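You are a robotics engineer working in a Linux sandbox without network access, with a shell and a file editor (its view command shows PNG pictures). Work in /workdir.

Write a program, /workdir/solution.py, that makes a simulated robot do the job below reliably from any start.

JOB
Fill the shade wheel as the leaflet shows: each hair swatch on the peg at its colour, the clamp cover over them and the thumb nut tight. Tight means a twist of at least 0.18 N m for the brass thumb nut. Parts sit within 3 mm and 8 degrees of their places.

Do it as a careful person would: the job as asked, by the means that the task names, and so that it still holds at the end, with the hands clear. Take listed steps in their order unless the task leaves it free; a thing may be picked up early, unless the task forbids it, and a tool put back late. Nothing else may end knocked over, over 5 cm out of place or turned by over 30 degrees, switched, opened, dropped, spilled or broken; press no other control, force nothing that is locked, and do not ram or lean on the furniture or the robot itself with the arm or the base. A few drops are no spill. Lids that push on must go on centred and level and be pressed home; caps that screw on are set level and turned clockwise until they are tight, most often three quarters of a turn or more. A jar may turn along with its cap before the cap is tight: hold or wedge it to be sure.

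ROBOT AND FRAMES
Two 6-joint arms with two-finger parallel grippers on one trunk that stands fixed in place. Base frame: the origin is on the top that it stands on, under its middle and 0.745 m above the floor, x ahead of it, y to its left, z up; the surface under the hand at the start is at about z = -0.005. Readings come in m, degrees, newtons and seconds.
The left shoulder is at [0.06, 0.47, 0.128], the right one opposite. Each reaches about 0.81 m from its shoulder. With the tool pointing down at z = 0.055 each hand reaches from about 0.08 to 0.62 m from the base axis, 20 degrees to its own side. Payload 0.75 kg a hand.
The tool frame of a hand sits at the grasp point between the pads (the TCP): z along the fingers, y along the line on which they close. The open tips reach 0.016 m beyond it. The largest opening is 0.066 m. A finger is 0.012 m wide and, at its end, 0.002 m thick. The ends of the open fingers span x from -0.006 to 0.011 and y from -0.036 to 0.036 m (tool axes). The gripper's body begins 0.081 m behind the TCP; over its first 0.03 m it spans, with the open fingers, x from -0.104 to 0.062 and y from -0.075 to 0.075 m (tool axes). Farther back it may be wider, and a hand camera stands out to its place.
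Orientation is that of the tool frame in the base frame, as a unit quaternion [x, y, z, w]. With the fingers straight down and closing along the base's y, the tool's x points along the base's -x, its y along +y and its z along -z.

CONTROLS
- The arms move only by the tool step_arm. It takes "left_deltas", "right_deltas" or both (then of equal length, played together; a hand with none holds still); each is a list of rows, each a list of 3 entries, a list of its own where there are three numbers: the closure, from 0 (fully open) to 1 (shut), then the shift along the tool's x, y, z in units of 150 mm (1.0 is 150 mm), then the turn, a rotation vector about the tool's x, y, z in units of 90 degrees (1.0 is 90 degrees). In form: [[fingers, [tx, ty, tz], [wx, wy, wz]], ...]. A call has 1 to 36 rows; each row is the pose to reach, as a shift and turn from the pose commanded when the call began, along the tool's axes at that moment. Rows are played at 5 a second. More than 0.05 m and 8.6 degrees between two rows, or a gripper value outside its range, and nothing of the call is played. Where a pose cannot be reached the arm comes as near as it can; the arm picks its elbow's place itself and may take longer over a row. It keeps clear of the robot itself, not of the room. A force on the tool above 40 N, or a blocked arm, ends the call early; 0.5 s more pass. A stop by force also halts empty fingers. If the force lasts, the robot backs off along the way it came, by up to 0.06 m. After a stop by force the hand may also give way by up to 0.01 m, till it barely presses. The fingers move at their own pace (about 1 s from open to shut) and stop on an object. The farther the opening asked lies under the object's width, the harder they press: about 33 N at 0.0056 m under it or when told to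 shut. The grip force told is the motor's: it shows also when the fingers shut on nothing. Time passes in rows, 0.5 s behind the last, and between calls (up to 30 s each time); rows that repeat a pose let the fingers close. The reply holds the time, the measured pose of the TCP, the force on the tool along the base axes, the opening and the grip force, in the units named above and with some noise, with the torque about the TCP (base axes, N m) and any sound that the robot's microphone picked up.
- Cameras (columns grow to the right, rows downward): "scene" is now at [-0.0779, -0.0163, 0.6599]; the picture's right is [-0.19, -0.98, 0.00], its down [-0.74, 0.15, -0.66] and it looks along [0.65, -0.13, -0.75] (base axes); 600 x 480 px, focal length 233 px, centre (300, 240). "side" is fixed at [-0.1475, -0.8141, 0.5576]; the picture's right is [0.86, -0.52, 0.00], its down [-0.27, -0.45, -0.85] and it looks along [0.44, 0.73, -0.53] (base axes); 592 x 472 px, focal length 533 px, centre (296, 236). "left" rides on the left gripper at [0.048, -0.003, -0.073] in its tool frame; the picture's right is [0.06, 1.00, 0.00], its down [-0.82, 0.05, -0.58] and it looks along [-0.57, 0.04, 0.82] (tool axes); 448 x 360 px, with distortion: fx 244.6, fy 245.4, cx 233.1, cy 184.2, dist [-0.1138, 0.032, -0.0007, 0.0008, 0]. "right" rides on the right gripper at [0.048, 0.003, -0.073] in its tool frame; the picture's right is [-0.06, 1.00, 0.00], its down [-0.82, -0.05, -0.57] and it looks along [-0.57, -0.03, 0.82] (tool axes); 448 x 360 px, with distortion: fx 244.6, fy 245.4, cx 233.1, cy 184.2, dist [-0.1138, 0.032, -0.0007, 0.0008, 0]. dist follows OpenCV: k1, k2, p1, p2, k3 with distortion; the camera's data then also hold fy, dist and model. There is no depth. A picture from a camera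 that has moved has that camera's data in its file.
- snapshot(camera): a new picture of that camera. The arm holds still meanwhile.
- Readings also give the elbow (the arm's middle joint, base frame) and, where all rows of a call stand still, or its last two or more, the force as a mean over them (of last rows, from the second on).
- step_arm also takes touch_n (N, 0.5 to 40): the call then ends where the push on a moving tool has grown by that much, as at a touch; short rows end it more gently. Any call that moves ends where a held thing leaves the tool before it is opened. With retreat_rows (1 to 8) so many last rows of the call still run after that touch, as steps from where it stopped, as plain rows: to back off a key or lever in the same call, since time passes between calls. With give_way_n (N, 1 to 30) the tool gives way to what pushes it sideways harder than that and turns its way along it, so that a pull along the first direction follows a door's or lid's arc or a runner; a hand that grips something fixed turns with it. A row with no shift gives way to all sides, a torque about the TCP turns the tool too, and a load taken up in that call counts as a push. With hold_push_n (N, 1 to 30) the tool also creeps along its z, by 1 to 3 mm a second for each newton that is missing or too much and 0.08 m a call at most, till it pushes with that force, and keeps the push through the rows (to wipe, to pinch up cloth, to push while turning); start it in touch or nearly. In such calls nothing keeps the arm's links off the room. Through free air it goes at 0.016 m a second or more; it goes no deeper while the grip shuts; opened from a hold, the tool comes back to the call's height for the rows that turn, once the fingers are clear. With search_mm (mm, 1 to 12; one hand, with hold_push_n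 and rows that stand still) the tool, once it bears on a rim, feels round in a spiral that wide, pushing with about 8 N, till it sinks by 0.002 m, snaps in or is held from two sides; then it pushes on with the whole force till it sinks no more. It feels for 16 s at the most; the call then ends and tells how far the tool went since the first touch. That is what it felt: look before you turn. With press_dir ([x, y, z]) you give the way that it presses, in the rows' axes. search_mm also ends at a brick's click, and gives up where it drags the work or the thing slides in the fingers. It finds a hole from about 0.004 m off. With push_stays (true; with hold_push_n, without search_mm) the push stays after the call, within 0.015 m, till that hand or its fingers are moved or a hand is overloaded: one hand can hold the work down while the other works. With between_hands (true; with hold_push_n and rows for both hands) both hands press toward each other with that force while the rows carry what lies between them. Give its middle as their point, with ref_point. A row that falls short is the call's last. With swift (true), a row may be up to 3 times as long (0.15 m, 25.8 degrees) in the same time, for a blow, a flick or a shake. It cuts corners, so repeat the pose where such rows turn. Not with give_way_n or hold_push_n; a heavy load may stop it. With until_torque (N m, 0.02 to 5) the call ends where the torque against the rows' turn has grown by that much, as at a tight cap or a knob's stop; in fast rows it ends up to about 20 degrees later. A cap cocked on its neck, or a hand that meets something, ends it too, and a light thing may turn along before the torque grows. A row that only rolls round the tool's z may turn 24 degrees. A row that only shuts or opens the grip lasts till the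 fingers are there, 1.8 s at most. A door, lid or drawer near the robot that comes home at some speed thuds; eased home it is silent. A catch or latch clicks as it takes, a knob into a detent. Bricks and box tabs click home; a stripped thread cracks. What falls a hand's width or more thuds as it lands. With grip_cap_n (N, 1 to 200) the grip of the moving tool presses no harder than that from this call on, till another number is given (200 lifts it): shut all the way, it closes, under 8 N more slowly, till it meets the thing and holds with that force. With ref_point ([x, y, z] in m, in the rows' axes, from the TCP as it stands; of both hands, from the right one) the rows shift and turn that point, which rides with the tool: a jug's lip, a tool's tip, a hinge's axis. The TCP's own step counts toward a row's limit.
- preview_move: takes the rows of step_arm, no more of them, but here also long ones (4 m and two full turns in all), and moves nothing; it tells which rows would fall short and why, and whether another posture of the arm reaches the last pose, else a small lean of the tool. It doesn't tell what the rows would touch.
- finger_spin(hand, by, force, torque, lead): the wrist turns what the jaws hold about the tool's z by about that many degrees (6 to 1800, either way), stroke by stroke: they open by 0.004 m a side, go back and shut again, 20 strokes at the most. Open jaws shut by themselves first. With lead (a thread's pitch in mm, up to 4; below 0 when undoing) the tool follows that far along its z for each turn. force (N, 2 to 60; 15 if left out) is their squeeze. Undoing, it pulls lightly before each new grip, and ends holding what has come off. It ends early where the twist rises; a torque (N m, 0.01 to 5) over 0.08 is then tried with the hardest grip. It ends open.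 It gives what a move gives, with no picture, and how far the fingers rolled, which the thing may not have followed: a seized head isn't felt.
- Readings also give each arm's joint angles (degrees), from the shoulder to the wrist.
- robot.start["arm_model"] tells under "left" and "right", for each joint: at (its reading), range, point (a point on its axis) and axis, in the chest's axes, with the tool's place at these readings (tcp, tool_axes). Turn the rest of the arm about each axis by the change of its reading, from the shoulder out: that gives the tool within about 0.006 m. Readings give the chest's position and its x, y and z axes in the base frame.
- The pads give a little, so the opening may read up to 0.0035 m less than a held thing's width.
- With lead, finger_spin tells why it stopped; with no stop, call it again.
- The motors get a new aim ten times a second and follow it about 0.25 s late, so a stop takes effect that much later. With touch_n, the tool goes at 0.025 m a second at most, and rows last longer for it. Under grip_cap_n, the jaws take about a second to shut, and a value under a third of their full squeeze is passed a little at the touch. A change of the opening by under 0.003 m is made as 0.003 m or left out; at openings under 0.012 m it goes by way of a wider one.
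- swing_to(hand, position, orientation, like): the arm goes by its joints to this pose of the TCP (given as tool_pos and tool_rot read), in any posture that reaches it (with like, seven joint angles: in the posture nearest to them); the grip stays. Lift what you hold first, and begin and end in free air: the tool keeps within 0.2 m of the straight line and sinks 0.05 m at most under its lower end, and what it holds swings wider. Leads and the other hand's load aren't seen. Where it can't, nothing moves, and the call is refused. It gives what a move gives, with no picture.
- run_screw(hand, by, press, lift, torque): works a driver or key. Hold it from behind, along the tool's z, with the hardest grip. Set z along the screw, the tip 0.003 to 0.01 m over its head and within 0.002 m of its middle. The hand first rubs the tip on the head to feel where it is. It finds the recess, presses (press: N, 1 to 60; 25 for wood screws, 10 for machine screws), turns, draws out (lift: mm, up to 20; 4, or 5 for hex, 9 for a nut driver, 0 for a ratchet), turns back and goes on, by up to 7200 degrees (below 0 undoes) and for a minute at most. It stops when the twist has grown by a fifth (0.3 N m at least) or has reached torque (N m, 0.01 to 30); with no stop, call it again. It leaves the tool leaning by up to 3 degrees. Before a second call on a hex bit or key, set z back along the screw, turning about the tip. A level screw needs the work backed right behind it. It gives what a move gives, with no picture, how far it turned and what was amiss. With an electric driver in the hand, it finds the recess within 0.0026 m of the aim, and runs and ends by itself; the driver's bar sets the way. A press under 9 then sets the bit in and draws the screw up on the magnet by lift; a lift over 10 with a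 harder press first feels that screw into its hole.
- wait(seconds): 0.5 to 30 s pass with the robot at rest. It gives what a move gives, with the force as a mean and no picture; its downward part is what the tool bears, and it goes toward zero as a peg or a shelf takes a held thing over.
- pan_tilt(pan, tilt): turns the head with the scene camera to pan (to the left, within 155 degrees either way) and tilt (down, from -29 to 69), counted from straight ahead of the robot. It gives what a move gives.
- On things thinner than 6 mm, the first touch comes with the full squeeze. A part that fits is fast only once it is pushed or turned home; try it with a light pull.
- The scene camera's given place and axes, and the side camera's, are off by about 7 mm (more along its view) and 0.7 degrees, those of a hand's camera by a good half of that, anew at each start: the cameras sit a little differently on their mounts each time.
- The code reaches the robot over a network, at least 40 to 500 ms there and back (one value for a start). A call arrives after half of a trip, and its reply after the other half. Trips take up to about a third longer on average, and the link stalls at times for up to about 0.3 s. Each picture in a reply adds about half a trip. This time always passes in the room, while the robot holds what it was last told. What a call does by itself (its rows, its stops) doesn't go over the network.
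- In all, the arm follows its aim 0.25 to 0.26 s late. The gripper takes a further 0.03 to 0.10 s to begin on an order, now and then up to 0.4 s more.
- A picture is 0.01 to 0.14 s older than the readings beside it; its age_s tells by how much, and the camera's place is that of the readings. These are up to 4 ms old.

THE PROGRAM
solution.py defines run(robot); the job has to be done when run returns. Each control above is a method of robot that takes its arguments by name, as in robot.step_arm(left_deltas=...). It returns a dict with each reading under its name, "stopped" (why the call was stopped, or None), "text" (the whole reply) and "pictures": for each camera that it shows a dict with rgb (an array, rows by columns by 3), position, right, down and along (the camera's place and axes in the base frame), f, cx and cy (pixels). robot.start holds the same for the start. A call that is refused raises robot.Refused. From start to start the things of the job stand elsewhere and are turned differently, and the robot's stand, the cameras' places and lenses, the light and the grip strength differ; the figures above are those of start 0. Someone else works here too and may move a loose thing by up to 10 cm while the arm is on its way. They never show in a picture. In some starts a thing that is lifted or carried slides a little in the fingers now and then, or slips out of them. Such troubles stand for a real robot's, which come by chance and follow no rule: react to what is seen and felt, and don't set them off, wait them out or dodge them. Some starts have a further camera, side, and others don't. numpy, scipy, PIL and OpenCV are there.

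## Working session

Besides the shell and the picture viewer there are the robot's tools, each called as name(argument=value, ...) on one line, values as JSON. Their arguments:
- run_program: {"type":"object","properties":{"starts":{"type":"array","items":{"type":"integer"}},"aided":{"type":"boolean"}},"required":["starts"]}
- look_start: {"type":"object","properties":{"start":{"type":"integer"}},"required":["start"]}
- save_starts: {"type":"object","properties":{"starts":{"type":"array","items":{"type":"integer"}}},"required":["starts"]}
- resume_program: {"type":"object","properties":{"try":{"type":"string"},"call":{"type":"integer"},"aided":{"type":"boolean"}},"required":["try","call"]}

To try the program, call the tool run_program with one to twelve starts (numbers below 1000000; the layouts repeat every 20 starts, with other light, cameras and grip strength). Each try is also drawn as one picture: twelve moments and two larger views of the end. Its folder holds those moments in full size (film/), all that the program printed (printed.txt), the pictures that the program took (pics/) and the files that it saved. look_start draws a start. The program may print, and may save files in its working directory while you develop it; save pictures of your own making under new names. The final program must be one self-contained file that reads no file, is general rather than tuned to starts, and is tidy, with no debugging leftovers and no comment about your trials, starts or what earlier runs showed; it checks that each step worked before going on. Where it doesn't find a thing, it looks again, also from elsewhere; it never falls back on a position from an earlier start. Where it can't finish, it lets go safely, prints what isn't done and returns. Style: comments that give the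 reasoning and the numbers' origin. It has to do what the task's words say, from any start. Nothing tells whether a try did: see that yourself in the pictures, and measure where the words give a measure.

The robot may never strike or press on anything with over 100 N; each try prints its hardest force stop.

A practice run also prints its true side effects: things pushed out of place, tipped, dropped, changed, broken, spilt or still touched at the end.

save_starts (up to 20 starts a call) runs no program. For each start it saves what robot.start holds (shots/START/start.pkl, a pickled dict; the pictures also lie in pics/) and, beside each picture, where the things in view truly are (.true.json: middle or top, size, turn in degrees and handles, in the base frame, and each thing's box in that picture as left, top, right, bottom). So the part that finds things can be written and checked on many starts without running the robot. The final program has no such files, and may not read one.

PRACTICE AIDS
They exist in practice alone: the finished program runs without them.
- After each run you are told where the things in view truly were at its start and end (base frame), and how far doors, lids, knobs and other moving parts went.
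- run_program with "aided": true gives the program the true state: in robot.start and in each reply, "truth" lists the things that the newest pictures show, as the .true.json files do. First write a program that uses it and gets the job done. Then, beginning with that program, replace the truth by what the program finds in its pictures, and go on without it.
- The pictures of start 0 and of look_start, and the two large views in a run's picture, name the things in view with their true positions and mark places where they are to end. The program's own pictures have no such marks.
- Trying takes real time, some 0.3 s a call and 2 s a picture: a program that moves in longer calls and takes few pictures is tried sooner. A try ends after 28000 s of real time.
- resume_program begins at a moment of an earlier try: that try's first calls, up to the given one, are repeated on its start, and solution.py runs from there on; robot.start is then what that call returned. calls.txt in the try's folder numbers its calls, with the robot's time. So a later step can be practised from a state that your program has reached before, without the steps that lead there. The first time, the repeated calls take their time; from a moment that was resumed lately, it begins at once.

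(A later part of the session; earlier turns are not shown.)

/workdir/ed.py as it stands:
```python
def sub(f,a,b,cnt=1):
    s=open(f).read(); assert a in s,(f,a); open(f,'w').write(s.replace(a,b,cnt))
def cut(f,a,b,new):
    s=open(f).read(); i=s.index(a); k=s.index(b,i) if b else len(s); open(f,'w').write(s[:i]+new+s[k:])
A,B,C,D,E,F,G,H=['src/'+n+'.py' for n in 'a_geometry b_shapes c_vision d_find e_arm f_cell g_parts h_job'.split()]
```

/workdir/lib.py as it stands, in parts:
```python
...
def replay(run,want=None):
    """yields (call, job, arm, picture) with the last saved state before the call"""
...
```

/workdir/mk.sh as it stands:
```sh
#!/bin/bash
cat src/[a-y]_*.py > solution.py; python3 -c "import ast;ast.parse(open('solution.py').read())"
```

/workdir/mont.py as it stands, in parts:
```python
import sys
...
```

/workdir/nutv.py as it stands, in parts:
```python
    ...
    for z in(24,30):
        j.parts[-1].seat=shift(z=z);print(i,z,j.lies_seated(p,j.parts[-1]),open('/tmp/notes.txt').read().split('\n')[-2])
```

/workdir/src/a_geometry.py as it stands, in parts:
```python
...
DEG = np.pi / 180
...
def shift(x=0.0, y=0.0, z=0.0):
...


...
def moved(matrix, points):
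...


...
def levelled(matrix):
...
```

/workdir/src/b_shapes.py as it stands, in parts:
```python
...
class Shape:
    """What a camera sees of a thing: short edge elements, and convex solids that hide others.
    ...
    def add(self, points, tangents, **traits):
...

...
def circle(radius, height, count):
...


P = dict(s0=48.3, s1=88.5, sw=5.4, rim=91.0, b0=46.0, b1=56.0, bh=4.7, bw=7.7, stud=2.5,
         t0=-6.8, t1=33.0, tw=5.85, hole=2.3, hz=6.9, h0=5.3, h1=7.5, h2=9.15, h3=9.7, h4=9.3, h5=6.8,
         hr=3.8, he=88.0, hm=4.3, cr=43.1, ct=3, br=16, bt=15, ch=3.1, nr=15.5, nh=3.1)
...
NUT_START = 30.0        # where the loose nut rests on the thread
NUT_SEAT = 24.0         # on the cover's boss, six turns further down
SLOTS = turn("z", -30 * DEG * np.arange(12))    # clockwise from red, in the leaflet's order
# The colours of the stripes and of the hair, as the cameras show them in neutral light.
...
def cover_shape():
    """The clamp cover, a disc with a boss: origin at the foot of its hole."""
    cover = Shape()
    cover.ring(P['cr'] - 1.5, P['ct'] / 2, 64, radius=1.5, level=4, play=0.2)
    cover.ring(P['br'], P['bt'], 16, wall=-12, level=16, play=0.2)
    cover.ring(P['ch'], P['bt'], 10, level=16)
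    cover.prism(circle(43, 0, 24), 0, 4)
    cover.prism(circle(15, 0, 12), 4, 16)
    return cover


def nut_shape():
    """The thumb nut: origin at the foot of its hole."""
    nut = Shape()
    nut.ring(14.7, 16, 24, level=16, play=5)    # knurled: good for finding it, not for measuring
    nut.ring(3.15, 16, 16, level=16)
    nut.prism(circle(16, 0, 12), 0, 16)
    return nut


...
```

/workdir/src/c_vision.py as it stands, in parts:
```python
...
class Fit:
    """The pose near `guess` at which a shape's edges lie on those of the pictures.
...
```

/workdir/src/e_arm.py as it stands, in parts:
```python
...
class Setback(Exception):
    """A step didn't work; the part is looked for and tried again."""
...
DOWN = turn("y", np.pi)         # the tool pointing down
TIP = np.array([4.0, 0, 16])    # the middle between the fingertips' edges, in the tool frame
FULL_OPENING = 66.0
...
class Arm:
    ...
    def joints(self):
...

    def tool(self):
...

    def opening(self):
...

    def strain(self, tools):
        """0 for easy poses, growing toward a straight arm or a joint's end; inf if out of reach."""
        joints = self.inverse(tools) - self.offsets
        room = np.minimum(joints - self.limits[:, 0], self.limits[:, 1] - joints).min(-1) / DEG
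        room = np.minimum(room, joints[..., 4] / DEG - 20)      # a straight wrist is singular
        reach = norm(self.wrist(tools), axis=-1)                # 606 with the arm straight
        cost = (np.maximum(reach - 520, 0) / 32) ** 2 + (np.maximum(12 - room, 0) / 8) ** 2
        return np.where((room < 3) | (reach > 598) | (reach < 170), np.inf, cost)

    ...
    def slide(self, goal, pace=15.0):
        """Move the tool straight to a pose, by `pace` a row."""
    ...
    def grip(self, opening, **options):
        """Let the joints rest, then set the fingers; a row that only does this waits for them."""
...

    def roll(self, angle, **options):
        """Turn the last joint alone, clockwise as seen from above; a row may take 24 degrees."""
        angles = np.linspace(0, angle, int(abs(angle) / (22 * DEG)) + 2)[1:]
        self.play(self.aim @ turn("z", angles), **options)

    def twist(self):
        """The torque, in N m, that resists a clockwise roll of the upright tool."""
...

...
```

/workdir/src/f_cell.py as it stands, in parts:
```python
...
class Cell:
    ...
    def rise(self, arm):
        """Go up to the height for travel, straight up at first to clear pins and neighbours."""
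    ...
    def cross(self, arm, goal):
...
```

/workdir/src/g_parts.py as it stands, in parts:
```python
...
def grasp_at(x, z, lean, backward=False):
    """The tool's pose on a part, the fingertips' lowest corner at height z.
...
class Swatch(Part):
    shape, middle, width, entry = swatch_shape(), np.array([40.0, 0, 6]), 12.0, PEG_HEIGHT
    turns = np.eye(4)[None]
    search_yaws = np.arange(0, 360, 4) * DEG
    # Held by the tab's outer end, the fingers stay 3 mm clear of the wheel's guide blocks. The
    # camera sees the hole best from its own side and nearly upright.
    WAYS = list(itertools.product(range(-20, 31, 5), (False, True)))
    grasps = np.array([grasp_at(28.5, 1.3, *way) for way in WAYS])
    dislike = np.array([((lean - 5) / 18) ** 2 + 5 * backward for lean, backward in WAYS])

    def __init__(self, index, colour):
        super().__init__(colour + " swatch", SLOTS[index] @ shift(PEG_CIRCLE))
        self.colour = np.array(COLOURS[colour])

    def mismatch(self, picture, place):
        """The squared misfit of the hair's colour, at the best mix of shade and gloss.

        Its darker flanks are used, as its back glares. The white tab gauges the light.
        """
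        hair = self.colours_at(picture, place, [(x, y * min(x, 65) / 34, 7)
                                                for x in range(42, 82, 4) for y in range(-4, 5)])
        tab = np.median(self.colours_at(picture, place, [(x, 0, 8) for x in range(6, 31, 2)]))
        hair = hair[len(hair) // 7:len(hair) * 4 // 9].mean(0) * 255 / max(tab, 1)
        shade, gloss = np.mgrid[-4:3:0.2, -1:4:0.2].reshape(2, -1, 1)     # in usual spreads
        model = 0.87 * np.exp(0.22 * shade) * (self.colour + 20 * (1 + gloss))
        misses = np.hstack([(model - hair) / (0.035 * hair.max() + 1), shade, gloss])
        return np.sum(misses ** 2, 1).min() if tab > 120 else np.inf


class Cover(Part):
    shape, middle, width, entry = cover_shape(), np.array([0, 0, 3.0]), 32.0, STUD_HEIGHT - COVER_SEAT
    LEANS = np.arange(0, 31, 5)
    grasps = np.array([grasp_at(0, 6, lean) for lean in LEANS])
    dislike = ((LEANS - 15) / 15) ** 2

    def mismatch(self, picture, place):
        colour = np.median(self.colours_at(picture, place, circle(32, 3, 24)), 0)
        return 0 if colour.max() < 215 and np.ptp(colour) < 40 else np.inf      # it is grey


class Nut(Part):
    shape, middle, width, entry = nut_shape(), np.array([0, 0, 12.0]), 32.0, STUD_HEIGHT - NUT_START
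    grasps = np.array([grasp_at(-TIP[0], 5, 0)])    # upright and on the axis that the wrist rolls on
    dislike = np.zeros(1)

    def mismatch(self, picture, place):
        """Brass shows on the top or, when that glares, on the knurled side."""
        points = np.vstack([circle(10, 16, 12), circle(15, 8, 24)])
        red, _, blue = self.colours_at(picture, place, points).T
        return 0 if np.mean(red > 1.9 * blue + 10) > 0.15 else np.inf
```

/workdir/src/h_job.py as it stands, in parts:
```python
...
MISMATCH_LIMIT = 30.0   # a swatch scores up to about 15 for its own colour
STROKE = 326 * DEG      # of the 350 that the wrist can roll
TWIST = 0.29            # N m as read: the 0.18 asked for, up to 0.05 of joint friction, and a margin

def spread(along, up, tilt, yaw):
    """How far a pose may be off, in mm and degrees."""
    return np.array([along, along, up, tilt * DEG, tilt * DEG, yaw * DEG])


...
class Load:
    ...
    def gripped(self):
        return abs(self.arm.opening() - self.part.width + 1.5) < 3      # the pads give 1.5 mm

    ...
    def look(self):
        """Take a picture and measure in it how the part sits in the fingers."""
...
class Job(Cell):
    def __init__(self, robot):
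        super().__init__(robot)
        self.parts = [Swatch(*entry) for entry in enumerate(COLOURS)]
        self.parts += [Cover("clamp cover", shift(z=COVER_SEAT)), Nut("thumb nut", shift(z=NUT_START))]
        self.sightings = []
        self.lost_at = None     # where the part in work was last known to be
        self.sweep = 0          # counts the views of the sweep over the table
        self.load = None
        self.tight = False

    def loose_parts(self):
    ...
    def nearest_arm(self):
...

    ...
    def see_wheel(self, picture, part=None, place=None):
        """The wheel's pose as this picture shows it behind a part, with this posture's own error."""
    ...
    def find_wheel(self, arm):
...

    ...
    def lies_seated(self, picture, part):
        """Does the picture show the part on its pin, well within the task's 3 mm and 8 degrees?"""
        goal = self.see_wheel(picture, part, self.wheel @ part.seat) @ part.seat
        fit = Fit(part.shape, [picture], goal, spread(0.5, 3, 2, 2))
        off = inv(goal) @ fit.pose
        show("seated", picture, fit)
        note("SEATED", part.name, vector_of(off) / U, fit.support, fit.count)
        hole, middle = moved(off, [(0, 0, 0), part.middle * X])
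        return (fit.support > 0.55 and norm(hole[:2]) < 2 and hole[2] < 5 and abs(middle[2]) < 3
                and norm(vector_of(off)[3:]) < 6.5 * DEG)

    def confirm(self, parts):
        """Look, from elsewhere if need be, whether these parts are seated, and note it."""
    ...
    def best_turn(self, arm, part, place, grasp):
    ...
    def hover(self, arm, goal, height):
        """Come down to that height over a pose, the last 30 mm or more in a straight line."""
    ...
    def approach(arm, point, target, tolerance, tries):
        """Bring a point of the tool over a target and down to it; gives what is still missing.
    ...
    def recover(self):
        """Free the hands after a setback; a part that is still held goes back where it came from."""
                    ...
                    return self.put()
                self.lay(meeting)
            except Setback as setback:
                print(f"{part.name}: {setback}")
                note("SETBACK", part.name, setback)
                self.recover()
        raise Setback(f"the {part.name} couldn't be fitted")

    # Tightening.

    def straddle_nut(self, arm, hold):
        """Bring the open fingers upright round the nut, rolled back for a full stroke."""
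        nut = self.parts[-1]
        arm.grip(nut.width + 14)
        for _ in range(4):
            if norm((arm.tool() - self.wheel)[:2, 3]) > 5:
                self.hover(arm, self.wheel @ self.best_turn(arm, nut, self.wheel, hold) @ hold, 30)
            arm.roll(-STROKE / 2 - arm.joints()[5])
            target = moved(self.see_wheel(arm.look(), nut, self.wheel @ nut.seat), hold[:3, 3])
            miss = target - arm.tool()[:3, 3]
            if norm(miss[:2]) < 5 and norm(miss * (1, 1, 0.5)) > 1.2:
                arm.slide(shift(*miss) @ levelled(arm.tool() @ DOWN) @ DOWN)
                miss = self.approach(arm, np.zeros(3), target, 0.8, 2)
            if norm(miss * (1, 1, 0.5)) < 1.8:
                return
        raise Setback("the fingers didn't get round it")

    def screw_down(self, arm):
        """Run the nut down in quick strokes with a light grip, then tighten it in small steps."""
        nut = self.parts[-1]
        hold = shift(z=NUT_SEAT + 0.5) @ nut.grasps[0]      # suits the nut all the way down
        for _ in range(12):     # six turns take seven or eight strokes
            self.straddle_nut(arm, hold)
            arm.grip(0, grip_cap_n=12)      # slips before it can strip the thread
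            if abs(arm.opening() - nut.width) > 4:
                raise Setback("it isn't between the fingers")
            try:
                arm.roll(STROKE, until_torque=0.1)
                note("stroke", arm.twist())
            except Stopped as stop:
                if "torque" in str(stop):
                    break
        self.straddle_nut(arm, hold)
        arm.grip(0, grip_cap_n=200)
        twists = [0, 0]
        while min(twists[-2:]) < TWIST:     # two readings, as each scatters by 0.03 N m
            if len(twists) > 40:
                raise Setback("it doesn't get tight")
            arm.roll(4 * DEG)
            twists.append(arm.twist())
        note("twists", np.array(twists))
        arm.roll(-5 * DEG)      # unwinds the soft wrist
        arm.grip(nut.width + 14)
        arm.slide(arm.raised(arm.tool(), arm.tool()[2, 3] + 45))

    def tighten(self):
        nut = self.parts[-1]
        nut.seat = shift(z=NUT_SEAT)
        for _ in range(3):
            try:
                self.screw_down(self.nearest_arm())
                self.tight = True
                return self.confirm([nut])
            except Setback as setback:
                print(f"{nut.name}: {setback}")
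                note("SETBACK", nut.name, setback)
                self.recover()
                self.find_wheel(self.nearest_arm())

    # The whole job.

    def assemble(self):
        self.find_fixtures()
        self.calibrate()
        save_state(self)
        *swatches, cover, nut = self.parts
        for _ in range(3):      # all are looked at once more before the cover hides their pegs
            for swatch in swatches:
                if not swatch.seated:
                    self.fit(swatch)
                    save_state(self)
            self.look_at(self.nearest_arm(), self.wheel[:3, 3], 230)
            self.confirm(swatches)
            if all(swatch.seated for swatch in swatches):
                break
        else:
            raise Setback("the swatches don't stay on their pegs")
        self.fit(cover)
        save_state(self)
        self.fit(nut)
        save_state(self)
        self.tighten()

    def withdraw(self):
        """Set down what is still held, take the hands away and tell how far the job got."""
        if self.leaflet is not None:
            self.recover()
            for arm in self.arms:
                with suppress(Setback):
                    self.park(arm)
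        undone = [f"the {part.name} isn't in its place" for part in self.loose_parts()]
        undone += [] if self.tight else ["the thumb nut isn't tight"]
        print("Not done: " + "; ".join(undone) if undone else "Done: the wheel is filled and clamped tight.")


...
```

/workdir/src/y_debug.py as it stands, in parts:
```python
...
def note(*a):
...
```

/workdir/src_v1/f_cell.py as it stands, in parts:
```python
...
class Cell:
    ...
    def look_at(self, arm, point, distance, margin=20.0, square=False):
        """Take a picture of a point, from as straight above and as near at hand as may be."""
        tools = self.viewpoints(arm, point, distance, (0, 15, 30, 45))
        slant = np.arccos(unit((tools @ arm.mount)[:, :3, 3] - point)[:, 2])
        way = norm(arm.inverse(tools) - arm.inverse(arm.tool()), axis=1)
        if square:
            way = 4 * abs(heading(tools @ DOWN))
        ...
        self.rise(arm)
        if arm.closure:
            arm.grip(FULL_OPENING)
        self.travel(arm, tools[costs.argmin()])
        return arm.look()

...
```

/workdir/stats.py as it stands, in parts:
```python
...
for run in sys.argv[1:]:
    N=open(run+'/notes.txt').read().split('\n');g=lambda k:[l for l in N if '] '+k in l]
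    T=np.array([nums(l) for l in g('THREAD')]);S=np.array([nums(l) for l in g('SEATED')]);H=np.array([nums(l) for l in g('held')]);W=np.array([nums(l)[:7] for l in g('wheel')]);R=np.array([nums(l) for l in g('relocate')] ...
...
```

View /tmp/a.png

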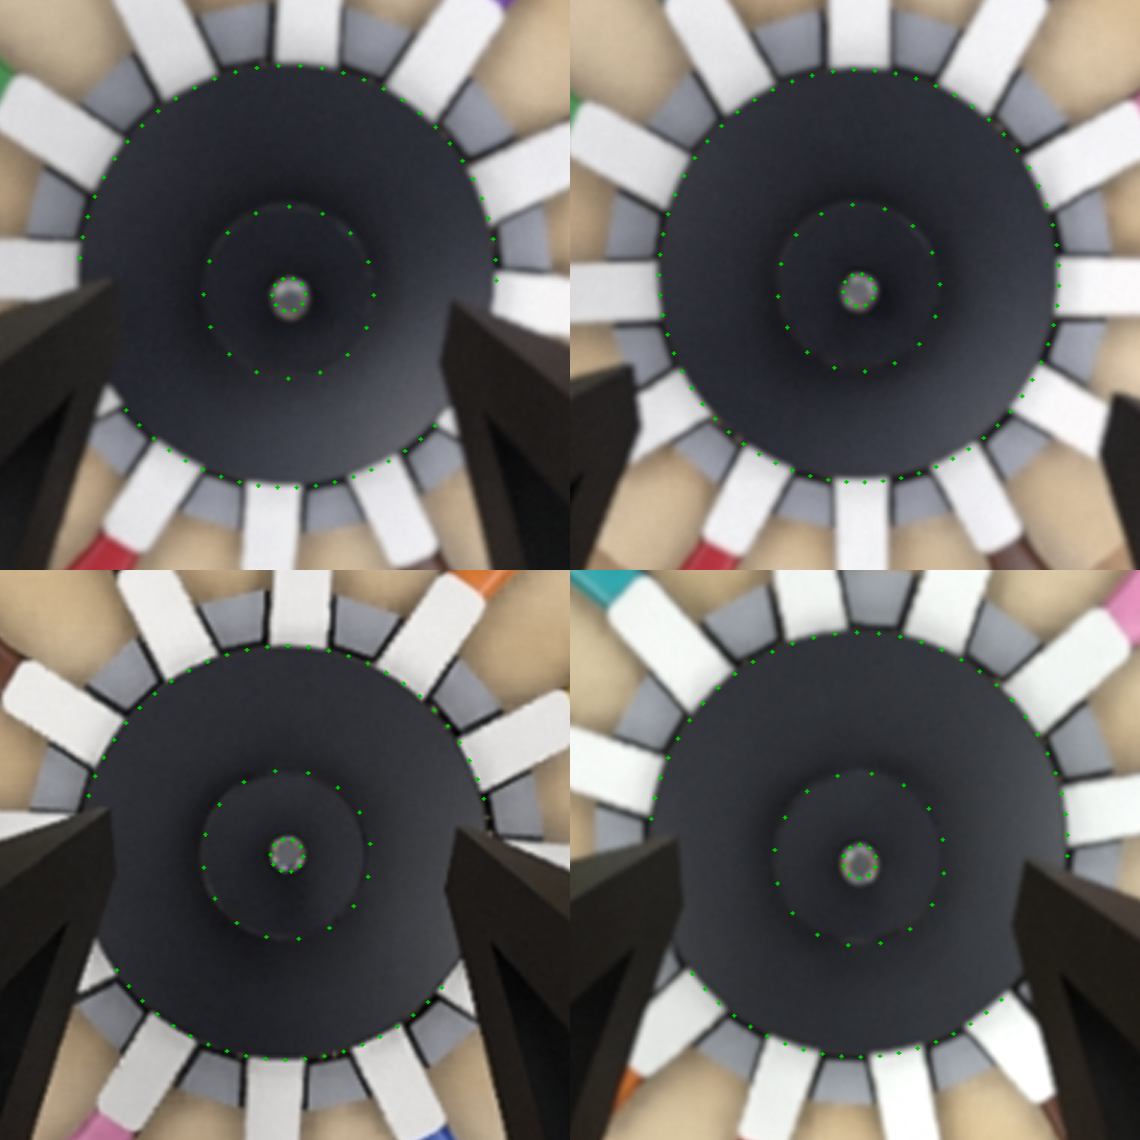

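```bash
cd /workdir && cat > e4.py <<'EOF'
from ed import *
sub(B,"P['bt'], 16, wall","P['bt'], 10, wall")
sub(B,"P['bt'], 10, level","P['bt'], 6, level")
sub(B,"def nut_shape():",'''def seated_cover_shape():
    """On the wheel, the cover's dark rim stands out only where it crosses the white tabs."""
    cover, points = Shape(), circle(P['cr'] - 1.7, P['ct'] / 2, 120)
    points = points[np.isin(np.arange(120) % 10, (0, 1, 8, 9))]
    cover.add(points, np.cross(Z, points), radius=1.5, play=0.2)
    return cover


def nut_shape():''')
sub(G,"    turns = np.eye(4)[None]\n","    seated_shape = shape\n    turns = np.eye(4)[None]\n")
sub(G,"    LEANS = np.arange(0, 31, 5)\n","    seated_shape = seated_cover_shape()\n    LEANS = np.arange(0, 31, 5)\n")
cut(G,"    grasps = np.array([grasp_at(-TIP[0]","\n    def mismatch(self, picture, place):\n        \"\"\"Brass",'''    seated_shape = shape
    LEANS = np.arange(0, 21, 5)
    grasps = np.array([grasp_at(0, 3, lean) for lean in LEANS])
    dislike = (LEANS / 12) ** 2
''')
sub(H,"Fit(part.shape, [picture], goal, spread(0.5","Fit(part.seated_shape, [picture], goal, spread(0.5")
cut(H,"    # Tightening.","    # The whole job.",'''    # Tightening.

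    def grip_nut(self, arm):
        """Roll the open fingers back for a full stroke, centre them on the nut and shut them."""
        nut = self.parts[-1]
        arm.grip(FULL_OPENING)
        for _ in range(4):
            if norm((arm.tool() - self.wheel)[:2, 3]) > 5:
                upright = self.best_turn(arm, nut, self.wheel, NUT_HOLD) @ NUT_HOLD
                self.hover(arm, self.wheel @ upright, 20)
            target = moved(self.see_wheel(arm.look(), nut, self.wheel @ nut.seat), NUT_HOLD[:3, 3])
            if norm((target - arm.tool()[:3, 3])[:2]) > 5:
                continue
            arm.roll(-ROLL_END - arm.joints()[5])
            # Off the stud's axis, the turning hand would drag the wheel about; height matters less.
            miss = target - arm.tool()[:3, 3]
            if norm(miss * (1, 1, 0.5)) > 1.1:
                arm.slide(shift(*miss) @ levelled(arm.tool() @ DOWN) @ DOWN)
                miss = self.approach(arm, np.zeros(3), target, 0.8, 3)
            if norm(miss * (1, 1, 0.6)) < 1.8:
                arm.grip(0)
                return self.check_nut_held(arm)
        raise Setback("the fingers didn't get round it")

    def check_nut_held(self, arm):
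        if not arm.holds(self.parts[-1].width):
            raise Setback("it isn't between the fingers")

    def stroke(self, arm, pace):
        """Turn the nut as far as the wrist goes, or until it is tight, and tell whether it is."""
        try:
            while arm.joints()[5] < ROLL_END - 10 * DEG and arm.twist() < TWIST / 2:
                arm.roll(min(ROLL_END - arm.joints()[5], 15 * pace), pace, until_torque=0.12)
                self.check_nut_held(arm)
        except Stopped as stop:
            if "torque" not in str(stop):
                return False
            arm.grip(0)
        else:
            if arm.twist() < TWIST / 2:
                return False
        # Once the nut bears, the twist grows by about 0.02 N m a step. The first three steps only
        # wind up the soft wrist, and a reading scatters by 0.03 N m.
        twists = []
        while arm.joints()[5] < ROLL_END and (len(twists) < 6 or max(twists[-3:]) > TWIST / 2):
            arm.roll(4 * DEG)
            self.check_nut_held(arm)
            twists.append(arm.twist())
            note("twists", np.array(twists)) if len(twists) > 2 else None
            if len(twists) > 1 and min(twists[-2:]) >= TWIST:
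                return True
        return False

    def tighten(self):
        """Screw the nut down stroke by stroke, slowly when it is about to bear."""
        nut = self.parts[-1]
        nut.seat = shift(z=NUT_SEAT)
        free = (NUT_START - NUT_SEAT) / PITCH * 360 * DEG     # what is left to turn until then
        for _ in range(16):
            arm = min(self.arms, key=lambda arm: norm(self.wheel[:3, 3] - arm.shoulder)
                      + 10 * (arm is not self.nearest_arm()))
            try:
                self.grip_nut(arm)
                self.tight = self.stroke(arm, (22 if free > 2 * ROLL_END + 90 * DEG else 8) * DEG)
                free -= ROLL_END + arm.joints()[5]
                note("stroke", free / DEG, arm.twist())
                arm.grip(FULL_OPENING)
                if self.tight:
                    self.rise(arm)
                    return self.confirm([nut])
            except Setback as setback:
                print(f"{nut.name}: {setback}")
                note("SETBACK", nut.name, setback)
                free = 0
                self.recover()
                self.find_wheel(arm)

''')
cut(H,"STROKE = 326","TWIST = ",'''ROLL_END = 163 * DEG    # the wrist rolls 175 degrees either way
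# The tool on the stud's axis, its fingertips 4.5 mm above the cover: that suits the nut all the way.
NUT_HOLD = shift(z=NUT_SEAT + 4.5 + TIP[2]) @ DOWN
''')
sub(B,"six turns further down\n","screwed down\nPITCH = 1.0             # of the M6 stud\n")
sub(E,"def roll(self, angle, **options):","def roll(self, angle, pace=22 * DEG, **options):")
sub(E,"int(abs(angle) / (22 * DEG))","int(abs(angle) / pace)")
sub(E,"    def strain(self","""    def holds(self, width):
        return abs(self.opening() - width + 1.5) < 2.5      # the pads give 1.5 mm

    def strain(self""")
sub(H,"return abs(self.arm.opening() - self.part.width + 1.5) < 3      # the pads give 1.5 mm","return self.arm.holds(self.part.width)")
EOF
python3 e4.py; ./mk.sh; cat > cv.py <<'EOF'
from lib import *
import re
for run in glob.glob('runs/01[89]_start2?'):
    N=open(run+'/notes.txt').read()
    for i,j,a,p in replay(run,[int(x) for x in re.findall(r'\[(\d+) \d+s\] SEATED clamp',N)]):
        o=[]
        for z in (8,3):
            j.parts[12].seat=shift(z=z);o+=[j.lies_seated(p,j.parts[12]),open('/tmp/notes.txt').read().split('\n')[-2].split('cover')[1]]
        print(i,*o)
EOF
python3 cv.py
```

```text
466 True  [-0.22 -0.52  0.56 -0.33  0.69 -0.00] 1.00 35 False  [-0.24 -0.54  5.51 -0.27  0.54 -0.00] 1.00 35
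471 True  [-0.18 -0.46  0.56 -0.78  1.23  0.00] 1.00 48 False  [-0.19 -0.46  5.54 -0.76  1.13 -0.00] 1.00 48
474 True  [-0.30 -0.48  0.21 -0.70  0.77 -0.00] 1.00 48 False  [-0.31 -0.49  5.16 -0.67  0.70 -0.00] 1.00 48
421 True  [-0.36 -0.22  0.92 -1.00  0.01  0.00] 1.00 40 False  [-0.39 -0.21  5.87 -1.00 -0.14  0.00] 1.00 40
488 True  [-0.14 -0.83  1.23  0.12  0.77 -0.00] 1.00 39 False  [-0.13 -0.80  6.18 -0.03  0.70  0.00] 1.00 39
379 True  [ 0.51  0.12  0.84  1.12 -1.67 -0.00] 1.00 36 False  [ 0.50  0.14  5.78  0.96 -1.74  0.00] 1.00 36
511 True  [0.03 0.33 1.05 0.81 0.01 0.00] 1.00 34 False  [ 0.03  0.33  6.03  0.78 -0.05 -0.00] 1.00 34
516 True  [-0.06  0.46  1.00  0.36  0.36  0.00] 1.00 48 False  [-0.07  0.46  5.95  0.35  0.26  0.00] 1.00 48
495 True  [-0.30 -0.19  1.04 -0.76  1.36 -0.00] 1.00 40 False  [-0.31 -0.20  6.00 -0.70  1.22  0.00] 1.00 40
```

```bash
cd /workdir && cat > e5.py <<'EOF'
from ed import *
sub(H,"""                arm.grip(0)
                return self.check_nut_held(arm)
""","""                return arm.grip(0)
""")
cut(H,"    def check_nut_held","    # The whole job.",'''    def stroke(self, arm, nut):
        """Turn the nut as far as the wrist goes or until it is tight, in ever smaller steps."""
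        while arm.holds(nut.width):
            start = arm.joints()[5]
            if nut.tight() or start > ROLL_END - 4 * DEG:
                return
            # Once it bears, the twist grows by about 0.005 N m a degree.
            step = 4 * DEG if max(nut.twists[-2:]) > 0.15 else max(nut.free - 120 * DEG, 18 * DEG)
            try:
                arm.roll(min(step, ROLL_END - start), **dict(until_torque=0.15) if step > 20 * DEG else {})
            except Stopped as stop:
                note("STOP roll", stop)
                nut.free = 0.0
                arm.grip(0)
            nut.free -= arm.joints()[5] - start
            nut.twists.append(arm.twist())
        raise Setback("it isn't between the fingers")

    def tighten(self):
        """Screw the nut down with the arm whose shoulder is nearer."""
        nut = self.parts[-1]
        nut.seat = shift(z=NUT_SEAT)
        for _ in range(14):     # it takes seven strokes
            arm = min(self.arms, key=lambda arm: norm(self.wheel[:3, 3] - arm.shoulder)
                      + 10 * (arm is not self.nearest_arm()))
            try:
                self.grip_nut(arm, nut)
                self.stroke(arm, nut)
                arm.grip(FULL_OPENING)
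            except Setback as setback:
                print(f"{nut.name}: {setback}")
                note("SETBACK", nut.name, setback)
                self.recover()
                self.find_wheel(arm)
            if nut.tight():
                note("twists", nut.free / DEG, np.array(nut.twists))
                self.rise(arm)
                return self.confirm([nut])

''')
sub(H,"""    def grip_nut(self, arm):""","    def grip_nut(self, arm, nut):")
sub(H,"""        nut = self.parts[-1]
        arm.grip(FULL_OPENING)
        for _ in range(4):""","""        if arm.closure:
            arm.grip(FULL_OPENING)
        for _ in range(4):""")
sub(H,"        self.tight = False\n","")
sub(H,"if self.tight else","if self.parts[-1].tight() else")
cut(H,"TWIST = ","\n\ndef spread","")
sub(G,"    dislike = (LEANS / 12) ** 2\n",'''    dislike = (LEANS / 12) ** 2

    def __init__(self, name, seat):
        super().__init__(name, seat)
        self.free = (NUT_START - NUT_SEAT) / PITCH * 360 * DEG      # left to turn until it bears
        self.twists = [0.0, 0.0]                                    # as read after each step, N m

    def tight(self):
        """0.18 N m are asked for; up to 0.06 are the joint's friction, and readings scatter by 0.03."""
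        return min(self.twists[-2:]) >= 0.3
''')
sub(E,"def roll(self, angle, pace=22 * DEG, **options):","def roll(self, angle, **options):")
sub(E,"int(abs(angle) / pace)","int(abs(angle) / (22 * DEG))")
EOF
python3 e5.py; ./mk.sh
```

```text
(no output)
```

run_program(starts=[27,31,36,24])

```text
start 27: the program ran to its end; ended at 650 s after 595 calls; force stops 0; side effects: none; picture: runs/020_start27/film.png
truly, at the start (base frame, m): shade wheel stand middle [0.347, -0.013, 0.033], turned 23.0 degrees; red hair swatch middle [0.305, -0.269, 0.011], turned 12.0 degrees; orange hair swatch middle [0.336, -0.416, 0.011], turned 12.0 degrees; yellow hair swatch middle [0.255, 0.253, 0.011], turned 6.0 degrees; green hair swatch middle [0.347, -0.465, 0.011], turned 12.0 degrees; teal hair swatch middle [0.24, 0.402, 0.011], turned 6.0 degrees; blue hair swatch middle [0.265, 0.153, 0.011], turned 6.0 degrees; purple hair swatch middle [0.315, -0.318, 0.011], turned 12.0 degrees; pink hair swatch middle [0.25, 0.302, 0.011], turned 6.0 degrees; white hair swatch middle [0.294, -0.22, 0.011], turned 12.0 degrees; grey hair swatch middle [0.326, -0.367, 0.011], turned 12.0 degrees; brown hair swatch middle [0.245, 0.352, 0.011], turned 6.0 degrees; black hair swatch middle [0.26, 0.203, 0.011], turned 6.0 degrees; clamp cover middle [0.393, 0.256, 0.008], turned -13.0 degrees; brass thumb nut middle [0.402, -0.304, 0.008], turned -89.0 degrees; shade wheel leaflet middle [0.603, -0.037, 0.127], turned -83.0 degrees
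truly, at the end (base frame, m): shade wheel stand middle [0.347, -0.016, 0.033], turned 20.0 degrees; red hair swatch middle [0.32, 0.056, 0.042], turned 110.0 degrees; orange hair swatch middle [0.359, 0.061, 0.042], turned 80.0 degrees; yellow hair swatch middle [0.397, 0.044, 0.042], turned 50.0 degrees; green hair swatch middle [0.419, 0.012, 0.042], turned 20.0 degrees; teal hair swatch middle [0.422, -0.029, 0.042], turned -10.0 degrees; blue hair swatch middle [0.407, -0.065, 0.042], turned -40.0 degrees; purple hair swatch middle [0.373, -0.088, 0.042], turned -70.0 degrees; pink hair swatch middle [0.334, -0.092, 0.042], turned -100.0 degrees; white hair swatch middle [0.298, -0.075, 0.042], turned -130.0 degrees; grey hair swatch middle [0.275, -0.043, 0.042], turned -159.0 degrees; brown hair swatch middle [0.271, -0.003, 0.042], turned 170.0 degrees; black hair swatch middle [0.288, 0.034, 0.042], turned 141.0 degrees; clamp cover middle [0.348, -0.016, 0.054], turned -53.0 degrees; brass thumb nut middle [0.347, -0.016, 0.07], turned 160.0 degrees; green parts board middle [0.372, -0.331, 0.001], turned -78.0 degrees
Done: the wheel is filled and clamped tight.

start 31: the program ran to its end; ended at 681 s after 606 calls; force stops 0; side effects: none; picture: runs/020_start31/film.png
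truly, at the start (base frame, m): shade wheel stand middle [0.36, -0.078, 0.036], turned -89.0 degrees; red hair swatch middle [0.285, -0.274, 0.014], turned 2.0 degrees; orange hair swatch middle [0.291, -0.424, 0.014], turned 2.0 degrees; yellow hair swatch middle [0.297, 0.237, 0.014], turned -1.0 degrees; green hair swatch middle [0.293, -0.474, 0.014], turned 2.0 degrees; teal hair swatch middle [0.299, 0.387, 0.014], turned -1.0 degrees; blue hair swatch middle [0.296, 0.137, 0.014], turned -1.0 degrees; purple hair swatch middle [0.287, -0.324, 0.014], turned 2.0 degrees; pink hair swatch middle [0.298, 0.287, 0.014], turned -1.0 degrees; white hair swatch middle [0.283, -0.224, 0.014], turned 2.0 degrees; grey hair swatch middle [0.289, -0.374, 0.014], turned 2.0 degrees; brown hair swatch middle [0.298, 0.337, 0.014], turned -1.0 degrees; black hair swatch middle [0.297, 0.187, 0.014], turned -1.0 degrees; clamp cover middle [0.409, 0.155, 0.011], turned -167.0 degrees; brass thumb nut middle [0.377, -0.318, 0.011], turned 3.0 degrees; cream parts board middle [0.35, 0.261, 0.004], turned -91.0 degrees
truly, at the end (base frame, m): shade wheel stand middle [0.362, -0.081, 0.036], turned -92.0 degrees; red hair swatch middle [0.438, -0.085, 0.045], turned -3.0 degrees; orange hair swatch middle [0.427, -0.121, 0.045], turned -32.0 degrees; yellow hair swatch middle [0.398, -0.149, 0.045], turned -62.0 degrees; green hair swatch middle [0.359, -0.157, 0.045], turned -92.0 degrees; teal hair swatch middle [0.32, -0.145, 0.045], turned -123.0 degrees; blue hair swatch middle [0.294, -0.116, 0.045], turned -153.0 degrees; purple hair swatch middle [0.285, -0.077, 0.045], turned 177.0 degrees; pink hair swatch middle [0.297, -0.039, 0.045], turned 147.0 degrees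; white hair swatch middle [0.326, -0.012, 0.045], turned 118.0 degrees; grey hair swatch middle [0.365, -0.004, 0.045], turned 88.0 degrees; brown hair swatch middle [0.403, -0.016, 0.045], turned 57.0 degrees; black hair swatch middle [0.43, -0.045, 0.045], turned 28.0 degrees; clamp cover middle [0.362, -0.081, 0.057], turned 111.0 degrees; brass thumb nut middle [0.362, -0.081, 0.073], turned 55.0 degrees; green parts board middle [0.341, -0.347, 0.004], turned -88.0 degrees
blue swatch: it wasn't found
Done: the wheel is filled and clamped tight.

start 36: the program ran to its end; ended at 607 s after 523 calls; force stops 0; side effects: none; picture: runs/020_start36/film.png
truly, at the start (base frame, m): shade wheel stand middle [0.256, -0.028, 0.034], turned -116.0 degrees; red hair swatch middle [0.225, -0.264, 0.012], turned 1.0 degrees; orange hair swatch middle [0.228, -0.414, 0.012], turned 1.0 degrees; yellow hair swatch middle [0.222, 0.248, 0.012], turned -4.0 degrees; green hair swatch middle [0.229, -0.464, 0.012], turned 1.0 degrees; teal hair swatch middle [0.231, 0.398, 0.012], turned -4.0 degrees; blue hair swatch middle [0.215, 0.148, 0.012], turned -4.0 degrees; purple hair swatch middle [0.226, -0.314, 0.012], turned 1.0 degrees; pink hair swatch middle [0.225, 0.298, 0.012], turned -4.0 degrees; white hair swatch middle [0.224, -0.214, 0.012], turned 1.0 degrees; grey hair swatch middle [0.227, -0.364, 0.012], turned 1.0 degrees; brown hair swatch middle [0.228, 0.348, 0.012], turned -4.0 degrees; black hair swatch middle [0.219, 0.198, 0.012], turned -4.0 degrees; clamp cover middle [0.357, 0.216, 0.009], turned -9.0 degrees; brass thumb nut middle [0.33, -0.294, 0.009], turned -43.0 degrees; cream parts board middle [0.276, 0.27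, 0.001], turned -94.0 degrees
truly, at the end (base frame, m): shade wheel stand middle [0.256, -0.03, 0.034], turned -119.0 degrees; red hair swatch middle [0.324, -0.068, 0.043], turned -28.0 degrees; orange hair swatch middle [0.296, -0.097, 0.043], turned -59.0 degrees; yellow hair swatch middle [0.256, -0.108, 0.043], turned -91.0 degrees; green hair swatch middle [0.219, -0.098, 0.043], turned -119.0 degrees; teal hair swatch middle [0.19, -0.071, 0.043], turned -149.0 degrees; blue hair swatch middle [0.179, -0.032, 0.043], turned -179.0 degrees; purple hair swatch middle [0.188, 0.006, 0.043], turned 151.0 degrees; pink hair swatch middle [0.216, 0.036, 0.043], turned 121.0 degrees; white hair swatch middle [0.254, 0.047, 0.043], turned 92.0 degrees; grey hair swatch middle [0.292, 0.037, 0.043], turned 62.0 degrees; brown hair swatch middle [0.321, 0.01, 0.043], turned 31.0 degrees; black hair swatch middle [0.333, -0.029, 0.043], turned 1.0 degrees; clamp cover middle [0.256, -0.031, 0.055], turned -38.0 degrees; brass thumb nut middle [0.256, -0.03, 0.071], turned -47.0 degrees; green parts board middle [0.28, -0.338, 0.001], turned -89.0 degrees
Done: the wheel is filled and clamped tight.

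start 24: the program ran to its end; ended at 686 s after 549 calls; force stops 0; side effects: none; picture: runs/020_start24/film.png
truly, at the start (base frame, m): shade wheel stand middle [0.292, -0.049, 0.031], turned 165.0 degrees; red hair swatch middle [0.286, -0.264, 0.009], turned 7.0 degrees; orange hair swatch middle [0.303, -0.413, 0.009], turned 7.0 degrees; yellow hair swatch middle [0.226, 0.214, 0.009], turned 9.0 degrees; green hair swatch middle [0.309, -0.463, 0.009], turned 7.0 degrees; teal hair swatch middle [0.203, 0.362, 0.009], turned 9.0 degrees; blue hair swatch middle [0.242, 0.115, 0.009], turned 9.0 degrees; purple hair swatch middle [0.292, -0.314, 0.009], turned 7.0 degrees; pink hair swatch middle [0.219, 0.264, 0.009], turned 9.0 degrees; white hair swatch middle [0.28, -0.214, 0.009], turned 7.0 degrees; grey hair swatch middle [0.298, -0.363, 0.009], turned 7.0 degrees; brown hair swatch middle [0.211, 0.313, 0.009], turned 9.0 degrees; black hair swatch middle [0.234, 0.165, 0.009], turned 9.0 degrees; clamp cover middle [0.349, 0.198, 0.006], turned -81.0 degrees; brass thumb nut middle [0.379, -0.228, 0.006], turned 18.0 degrees; cream parts board middle [0.275, 0.247, -0.002], turned -81.0 degrees
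truly, at the end (base frame, m): shade wheel stand middle [0.292, -0.056, 0.031], turned 156.0 degrees; red hair swatch middle [0.261, -0.126, 0.04], turned -113.0 degrees; orange hair swatch middle [0.23, -0.101, 0.04], turned -143.0 degrees; yellow hair swatch middle [0.215, -0.064, 0.04], turned -174.0 degrees; green hair swatch middle [0.221, -0.025, 0.04], turned 156.0 degrees; teal hair swatch middle [0.246, 0.006, 0.04], turned 126.0 degrees; blue hair swatch middle [0.283, 0.021, 0.04], turned 97.0 degrees; purple hair swatch middle [0.323, 0.014, 0.04], turned 66.0 degrees; pink hair swatch middle [0.354, -0.009, 0.04], turned 37.0 degrees; white hair swatch middle [0.369, -0.048, 0.04], turned 6.0 degrees; grey hair swatch middle [0.363, -0.087, 0.04], turned -25.0 degrees; brown hair swatch middle [0.337, -0.118, 0.04], turned -54.0 degrees; black hair swatch middle [0.3, -0.132, 0.04], turned -84.0 degrees; clamp cover middle [0.292, -0.056, 0.052], turned 91.0 degrees; brass thumb nut middle [0.292, -0.056, 0.068], turned -33.0 degrees; green parts board middle [0.347, -0.332, -0.002], turned -83.0 degrees
Done: the wheel is filled and clamped tight.
```

```bash
cd /workdir; sed -i 's/print(.    .,l\[:150\])/print("    ",l[:60]+" ... "+l[-95:] if len(l)>160 else l)/' stats.py; python3 stats.py runs/020_start*; cat > wm.py <<'EOF'
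import sys,re
for run in sys.argv[1:]:
  last=''
  for l in open(run+'/notes.txt'):
    if '] plan' in l: last=l.split()[3]
    if '] wheel' in l:
        v=[float(x) for x in re.findall(r'-?\d+\.\d+',l)]
        if abs(v[5])>.8 or max(abs(v[0]),abs(v[1]))>2.5: print(run[9:],last,l.strip())
EOF
python3 wm.py runs/020_start*; grep -n "sighting\|SETBACK\|plan" runs/020_start31/notes.txt | cut -c1-150 | head -40
```

```text
020_start24 thr 14 [0.4 0.8] seat 27 [0.5 0.4 2.2 0.8 3.5 1.2] 0.85 held 60 0.67 wheel 0.84 reloc [0.83, 0.84] 1.75 meet 2 at 98 sight 12 stops 0
     [176 228s] held [-0.11 -0.39  1.54  0.22  4.88  0.77] 0.68 26 30 10.80
     [546 681s] twists -88.80 [ 0.00  0.00  0.11  0.08  0.07  0.1 ... 0.11  0.00 -0.04 -0.01  0.03  0.13 -0.03  0.07  0.10  0.05  0.02  0.12  0.23  0.21  0.33  0.36]
020_start27 thr 15 [1.  1.2] seat 27 [0.8 0.6 3.4 0.9 4.4 0.6] 0.78 held 65 0.66 wheel 0.77 reloc [0.75, 0.77] 1.5 meet 3 at 99 sight 12 stops 0
     [592 646s] twists -368.17 [ 0.00  0.00  0.00 -0.01  0.02  0. ...  0.03  0.05  0.04  0.07  0.11  0.04  0.06  0.05  0.04  0.01  0.03  0.06  0.05  0.05  0.09  0.06
020_start31 thr 16 [1.4 0.9] seat 27 [0.5 0.5 2.7 1.3 4.  0.5] 0.8 held 70 0.69 wheel 0.77 reloc [0.7, 0.74] 1.53 meet 4 at 82 sight 12 stops 0
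     [381 436s] held [-1.65  0.10  1.91 -0.05  0.63  0.23] 0.81 29 34 10.60
     [385 439s] held [ 1.11 -0.13  0.39 -0.01  3.02 -0.12] 0.83 35 34 10.60
     [603 678s] twists -6.78 [0.00 0.00 0.00 0.00 0.05 0.04 0.03 0.05 0.10 0.02 0.05 0.09 0.10 0.11 0.17 0.17 0.27 0.27 0.35 0.37]
     [243 292s] SETBACK blue swatch it wasn't found
020_start36 thr 16 [1.8 1.2] seat 27 [0.5 0.5 2.2 1.6 4.1 2.1] 0.68 held 66 0.52 wheel 0.77 reloc [0.72, 0.78] 5.37 meet 0 at 106 sight 12 stops 0
     [258 309s] held [-0.06 -0.12 -0.07  0.12  0.03 -0.41] 0.52 22 22 11.00
     [260 310s] held [-2.09  0.56  3.77 -0.11  1.44  0.26] 0.84 25 36 11.00
     [264 313s] held [ 1.25  0.00  0.25 -0.21  4.12 -0.56] 0.79 33 33 11.00
     [294 344s] held [-1.50  0.33  2.60 -0.39  1.44 -0.23] 0.81 30 35 11.00
     [308 355s] held [ 1.30 -0.27  0.29 -0.11  4.77  0.04] 0.79 34 36 11.00
     [520 603s] twists -54.56 [0.00 0.00 0.08 0.02 0.01 0.05 0.04 0.05 0.04 0.06 0.08 0.03 0.09 0.03 0.05 0.19 0.22 0.23 0.28 0.26 0.15 0.06 0.28 0.36 0.36]
start24 thumb [491 592s] wheel [ 0.99  0.94  0.35  0.09  0.11 -1.32] [0.92] 329
start24 thumb [498 605s] wheel [ 1.38  0.29  0.35  0.10  0.15 -1.91] [0.93] 326
start24 thumb [505 619s] wheel [ 1.96  0.51  0.43  0.10  0.11 -2.68] [0.93] 325
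start24 thumb [512 632s] wheel [ 1.71  0.57  0.59  0.08  0.14 -2.09] [0.93] 327
start27 thumb [550 606s] wheel [-1.02  0.66  0.18  0.03  0.04 -1.41] [0.89] 317
start31 thumb [579 648s] wheel [ 0.30 -0.93 -0.66  0.01  0.03 -0.96] [0.91] 327
start36 thumb [498 578s] wheel [ 0.46 -0.80  0.04  0.05 -0.13 -1.02] [0.8] 293
14:[32 57s] sighting Swatch [ 252.55 -477.05    6.91   -0.04   -0.03    2.00] [('green ', 0.4), ('grey s', 83.0)] 0.05
15:[32 57s] sighting Nut [ 378.03 -319.76    4.12    0.02   -0.01    0.00] [('thumb ', 0.0), ('red sw', inf)] 0.09
16:[35 60s] sighting Swatch [258.64 388.16   4.68   0.12  -0.10  -2.02] [('teal s', 0.8), ('blue s', 95.6)] 0.08
17:[35 60s] sighting Swatch [258.15 337.39   5.19   0.05  -0.10  -1.56] [('brown ', 0.8), ('orange', 28.7)] 0.10
18:[35 60s] sighting Swatch [257.20 235.59   8.37   0.01  -0.03  -0.22] [('yellow', 0.7), ('orange', 31.5)] 0.11
19:[35 60s] sighting Swatch [257.68 286.06   8.04  -0.02  -0.05  -0.49] [('pink s', 1.3), ('brown ', 29.1)] 0.08
20:[35 60s] sighting Cover [409.69 152.74  -0.75  -0.21   0.13  -0.00] [('clamp ', 0.0), ('red sw', inf)] 0.17
21:[38 64s] sighting Nut [ 377.86 -319.23    2.26   -0.02   -0.02   -0.00] [('thumb ', 0.0), ('red sw', inf)] 0.09
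22:[41 68s] sighting Cover [410.82 153.24  -0.60  -0.44   0.07  -0.00] [('clamp ', 0.0), ('red sw', inf)] 0.20
23:[44 71s] sighting Swatch [ 243.95 -276.20    9.52    0.28   -0.21    1.04] [('red sw', 0.7), ('orange', 35.1)] 0.16
24:[44 71s] sighting Swatch [ 249.81 -426.89    9.22   -0.01   -0.11    2.36] [('orange', 0.3), ('yellow', 29.8)] 0.17
25:[44 71s] sighting Swatch [ 251.74 -477.04    9.26   -0.01   -0.02    2.30] [('green ', 0.3), ('teal s', 86.5)] 0.16
26:[44 71s] sighting Swatch [ 245.82 -326.01    8.12    0.19   -0.10    1.94] [('purple', 0.8), ('blue s', 59.2)] 0.11
27:[44 71s] sighting Swatch [ 247.79 -376.30    7.97   -0.00   -0.00    3.91] [('grey s', 0.3), ('white ', 2.6)] 0.10
28:[44 71s] plan red swatch 0.89 0.00 0.54
48:[69 95s] plan orange swatch 0.16 0.00 0.12
66:[93 118s] plan yellow swatch inf 0.00 0.00
77:[113 142s] plan yellow swatch 0.00 0.00 0.00
95:[138 170s] plan green swatch 0.00 0.00 0.00
113:[162 194s] plan teal swatch inf 0.00 0.25
124:[182 217s] plan teal swatch 0.37 0.00 0.25
143:[214 254s] sighting Swatch [258.76 336.12  10.47   0.01   0.10  -0.49] [('brown ', 1.1), ('orange', 28.9)] 0.20
144:[214 254s] sighting Swatch [258.12 286.53  12.32   0.02   0.02  -0.31] [('pink s', 1.6), ('brown ', 29.9)] 0.13
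145:[214 254s] sighting Swatch [257.24 186.05   9.64  -0.05  -0.03   0.08] [('black ', 0.3), ('grey s', 14.7)] 0.07
146:[219 260s] sighting Swatch [ 242.56 -226.53    8.74   -0.03   -0.03    2.15] [('white ', 0.3), ('grey s', 5.5)] 0.18
147:[225 269s] sighting Nut [ 378.23 -317.79    1.00    0.05    0.02    0.00] [('thumb ', 0.0), ('red sw', inf)] 0.10
148:[231 277s] sighting Nut [ 377.76 -319.63    2.77    0.00    0.01   -0.00] [('thumb ', 0.0), ('red sw', inf)] 0.11
149:[234 281s] sighting Swatch [257.66 184.53   6.04   0.01   0.01   0.15] [('black ', 0.7), ('grey s', 12.1)] 0.10
150:[237 285s] sighting Nut [ 378.15 -324.57   12.33   -0.10   -0.00   -0.00] [('thumb ', 0.0), ('red sw', inf)] 0.11
151:[240 289s] sighting Cover [410.74 153.12  -0.39  -0.51   0.01  -0.00] [('clamp ', 0.0), ('red sw', inf)] 0.20
152:[243 292s] sighting Swatch [ 246.35 -326.10    7.32    0.22   -0.10    1.95] [('purple', 1.0), ('blue s', 56.9)] 0.13
153:[243 292s] SETBACK blue swatch it wasn't found
154:[245 295s] sighting Swatch [258.44 335.95   9.32   0.02   0.06  -0.70] [('brown ', 0.9), ('orange', 29.8)] 0.20
155:[245 295s] sighting Swatch [256.16 134.34   7.99  -0.16  -0.00   0.79] [('blue s', 0.7), ('teal s', 60.6)] 0.11
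156:[245 295s] plan blue swatch inf 0.00 0.00
167:[264 317s] plan blue swatch 0.00 0.00 0.00
187:[291 344s] plan purple swatch 0.00 0.00 0.00
205:[315 368s] plan pink swatch 0.78 0.00 0.00
223:[340 393s] plan white swatch 0.54 0.00 0.38
241:[365 419s] plan grey swatch 1.01 0.00 0.35
```

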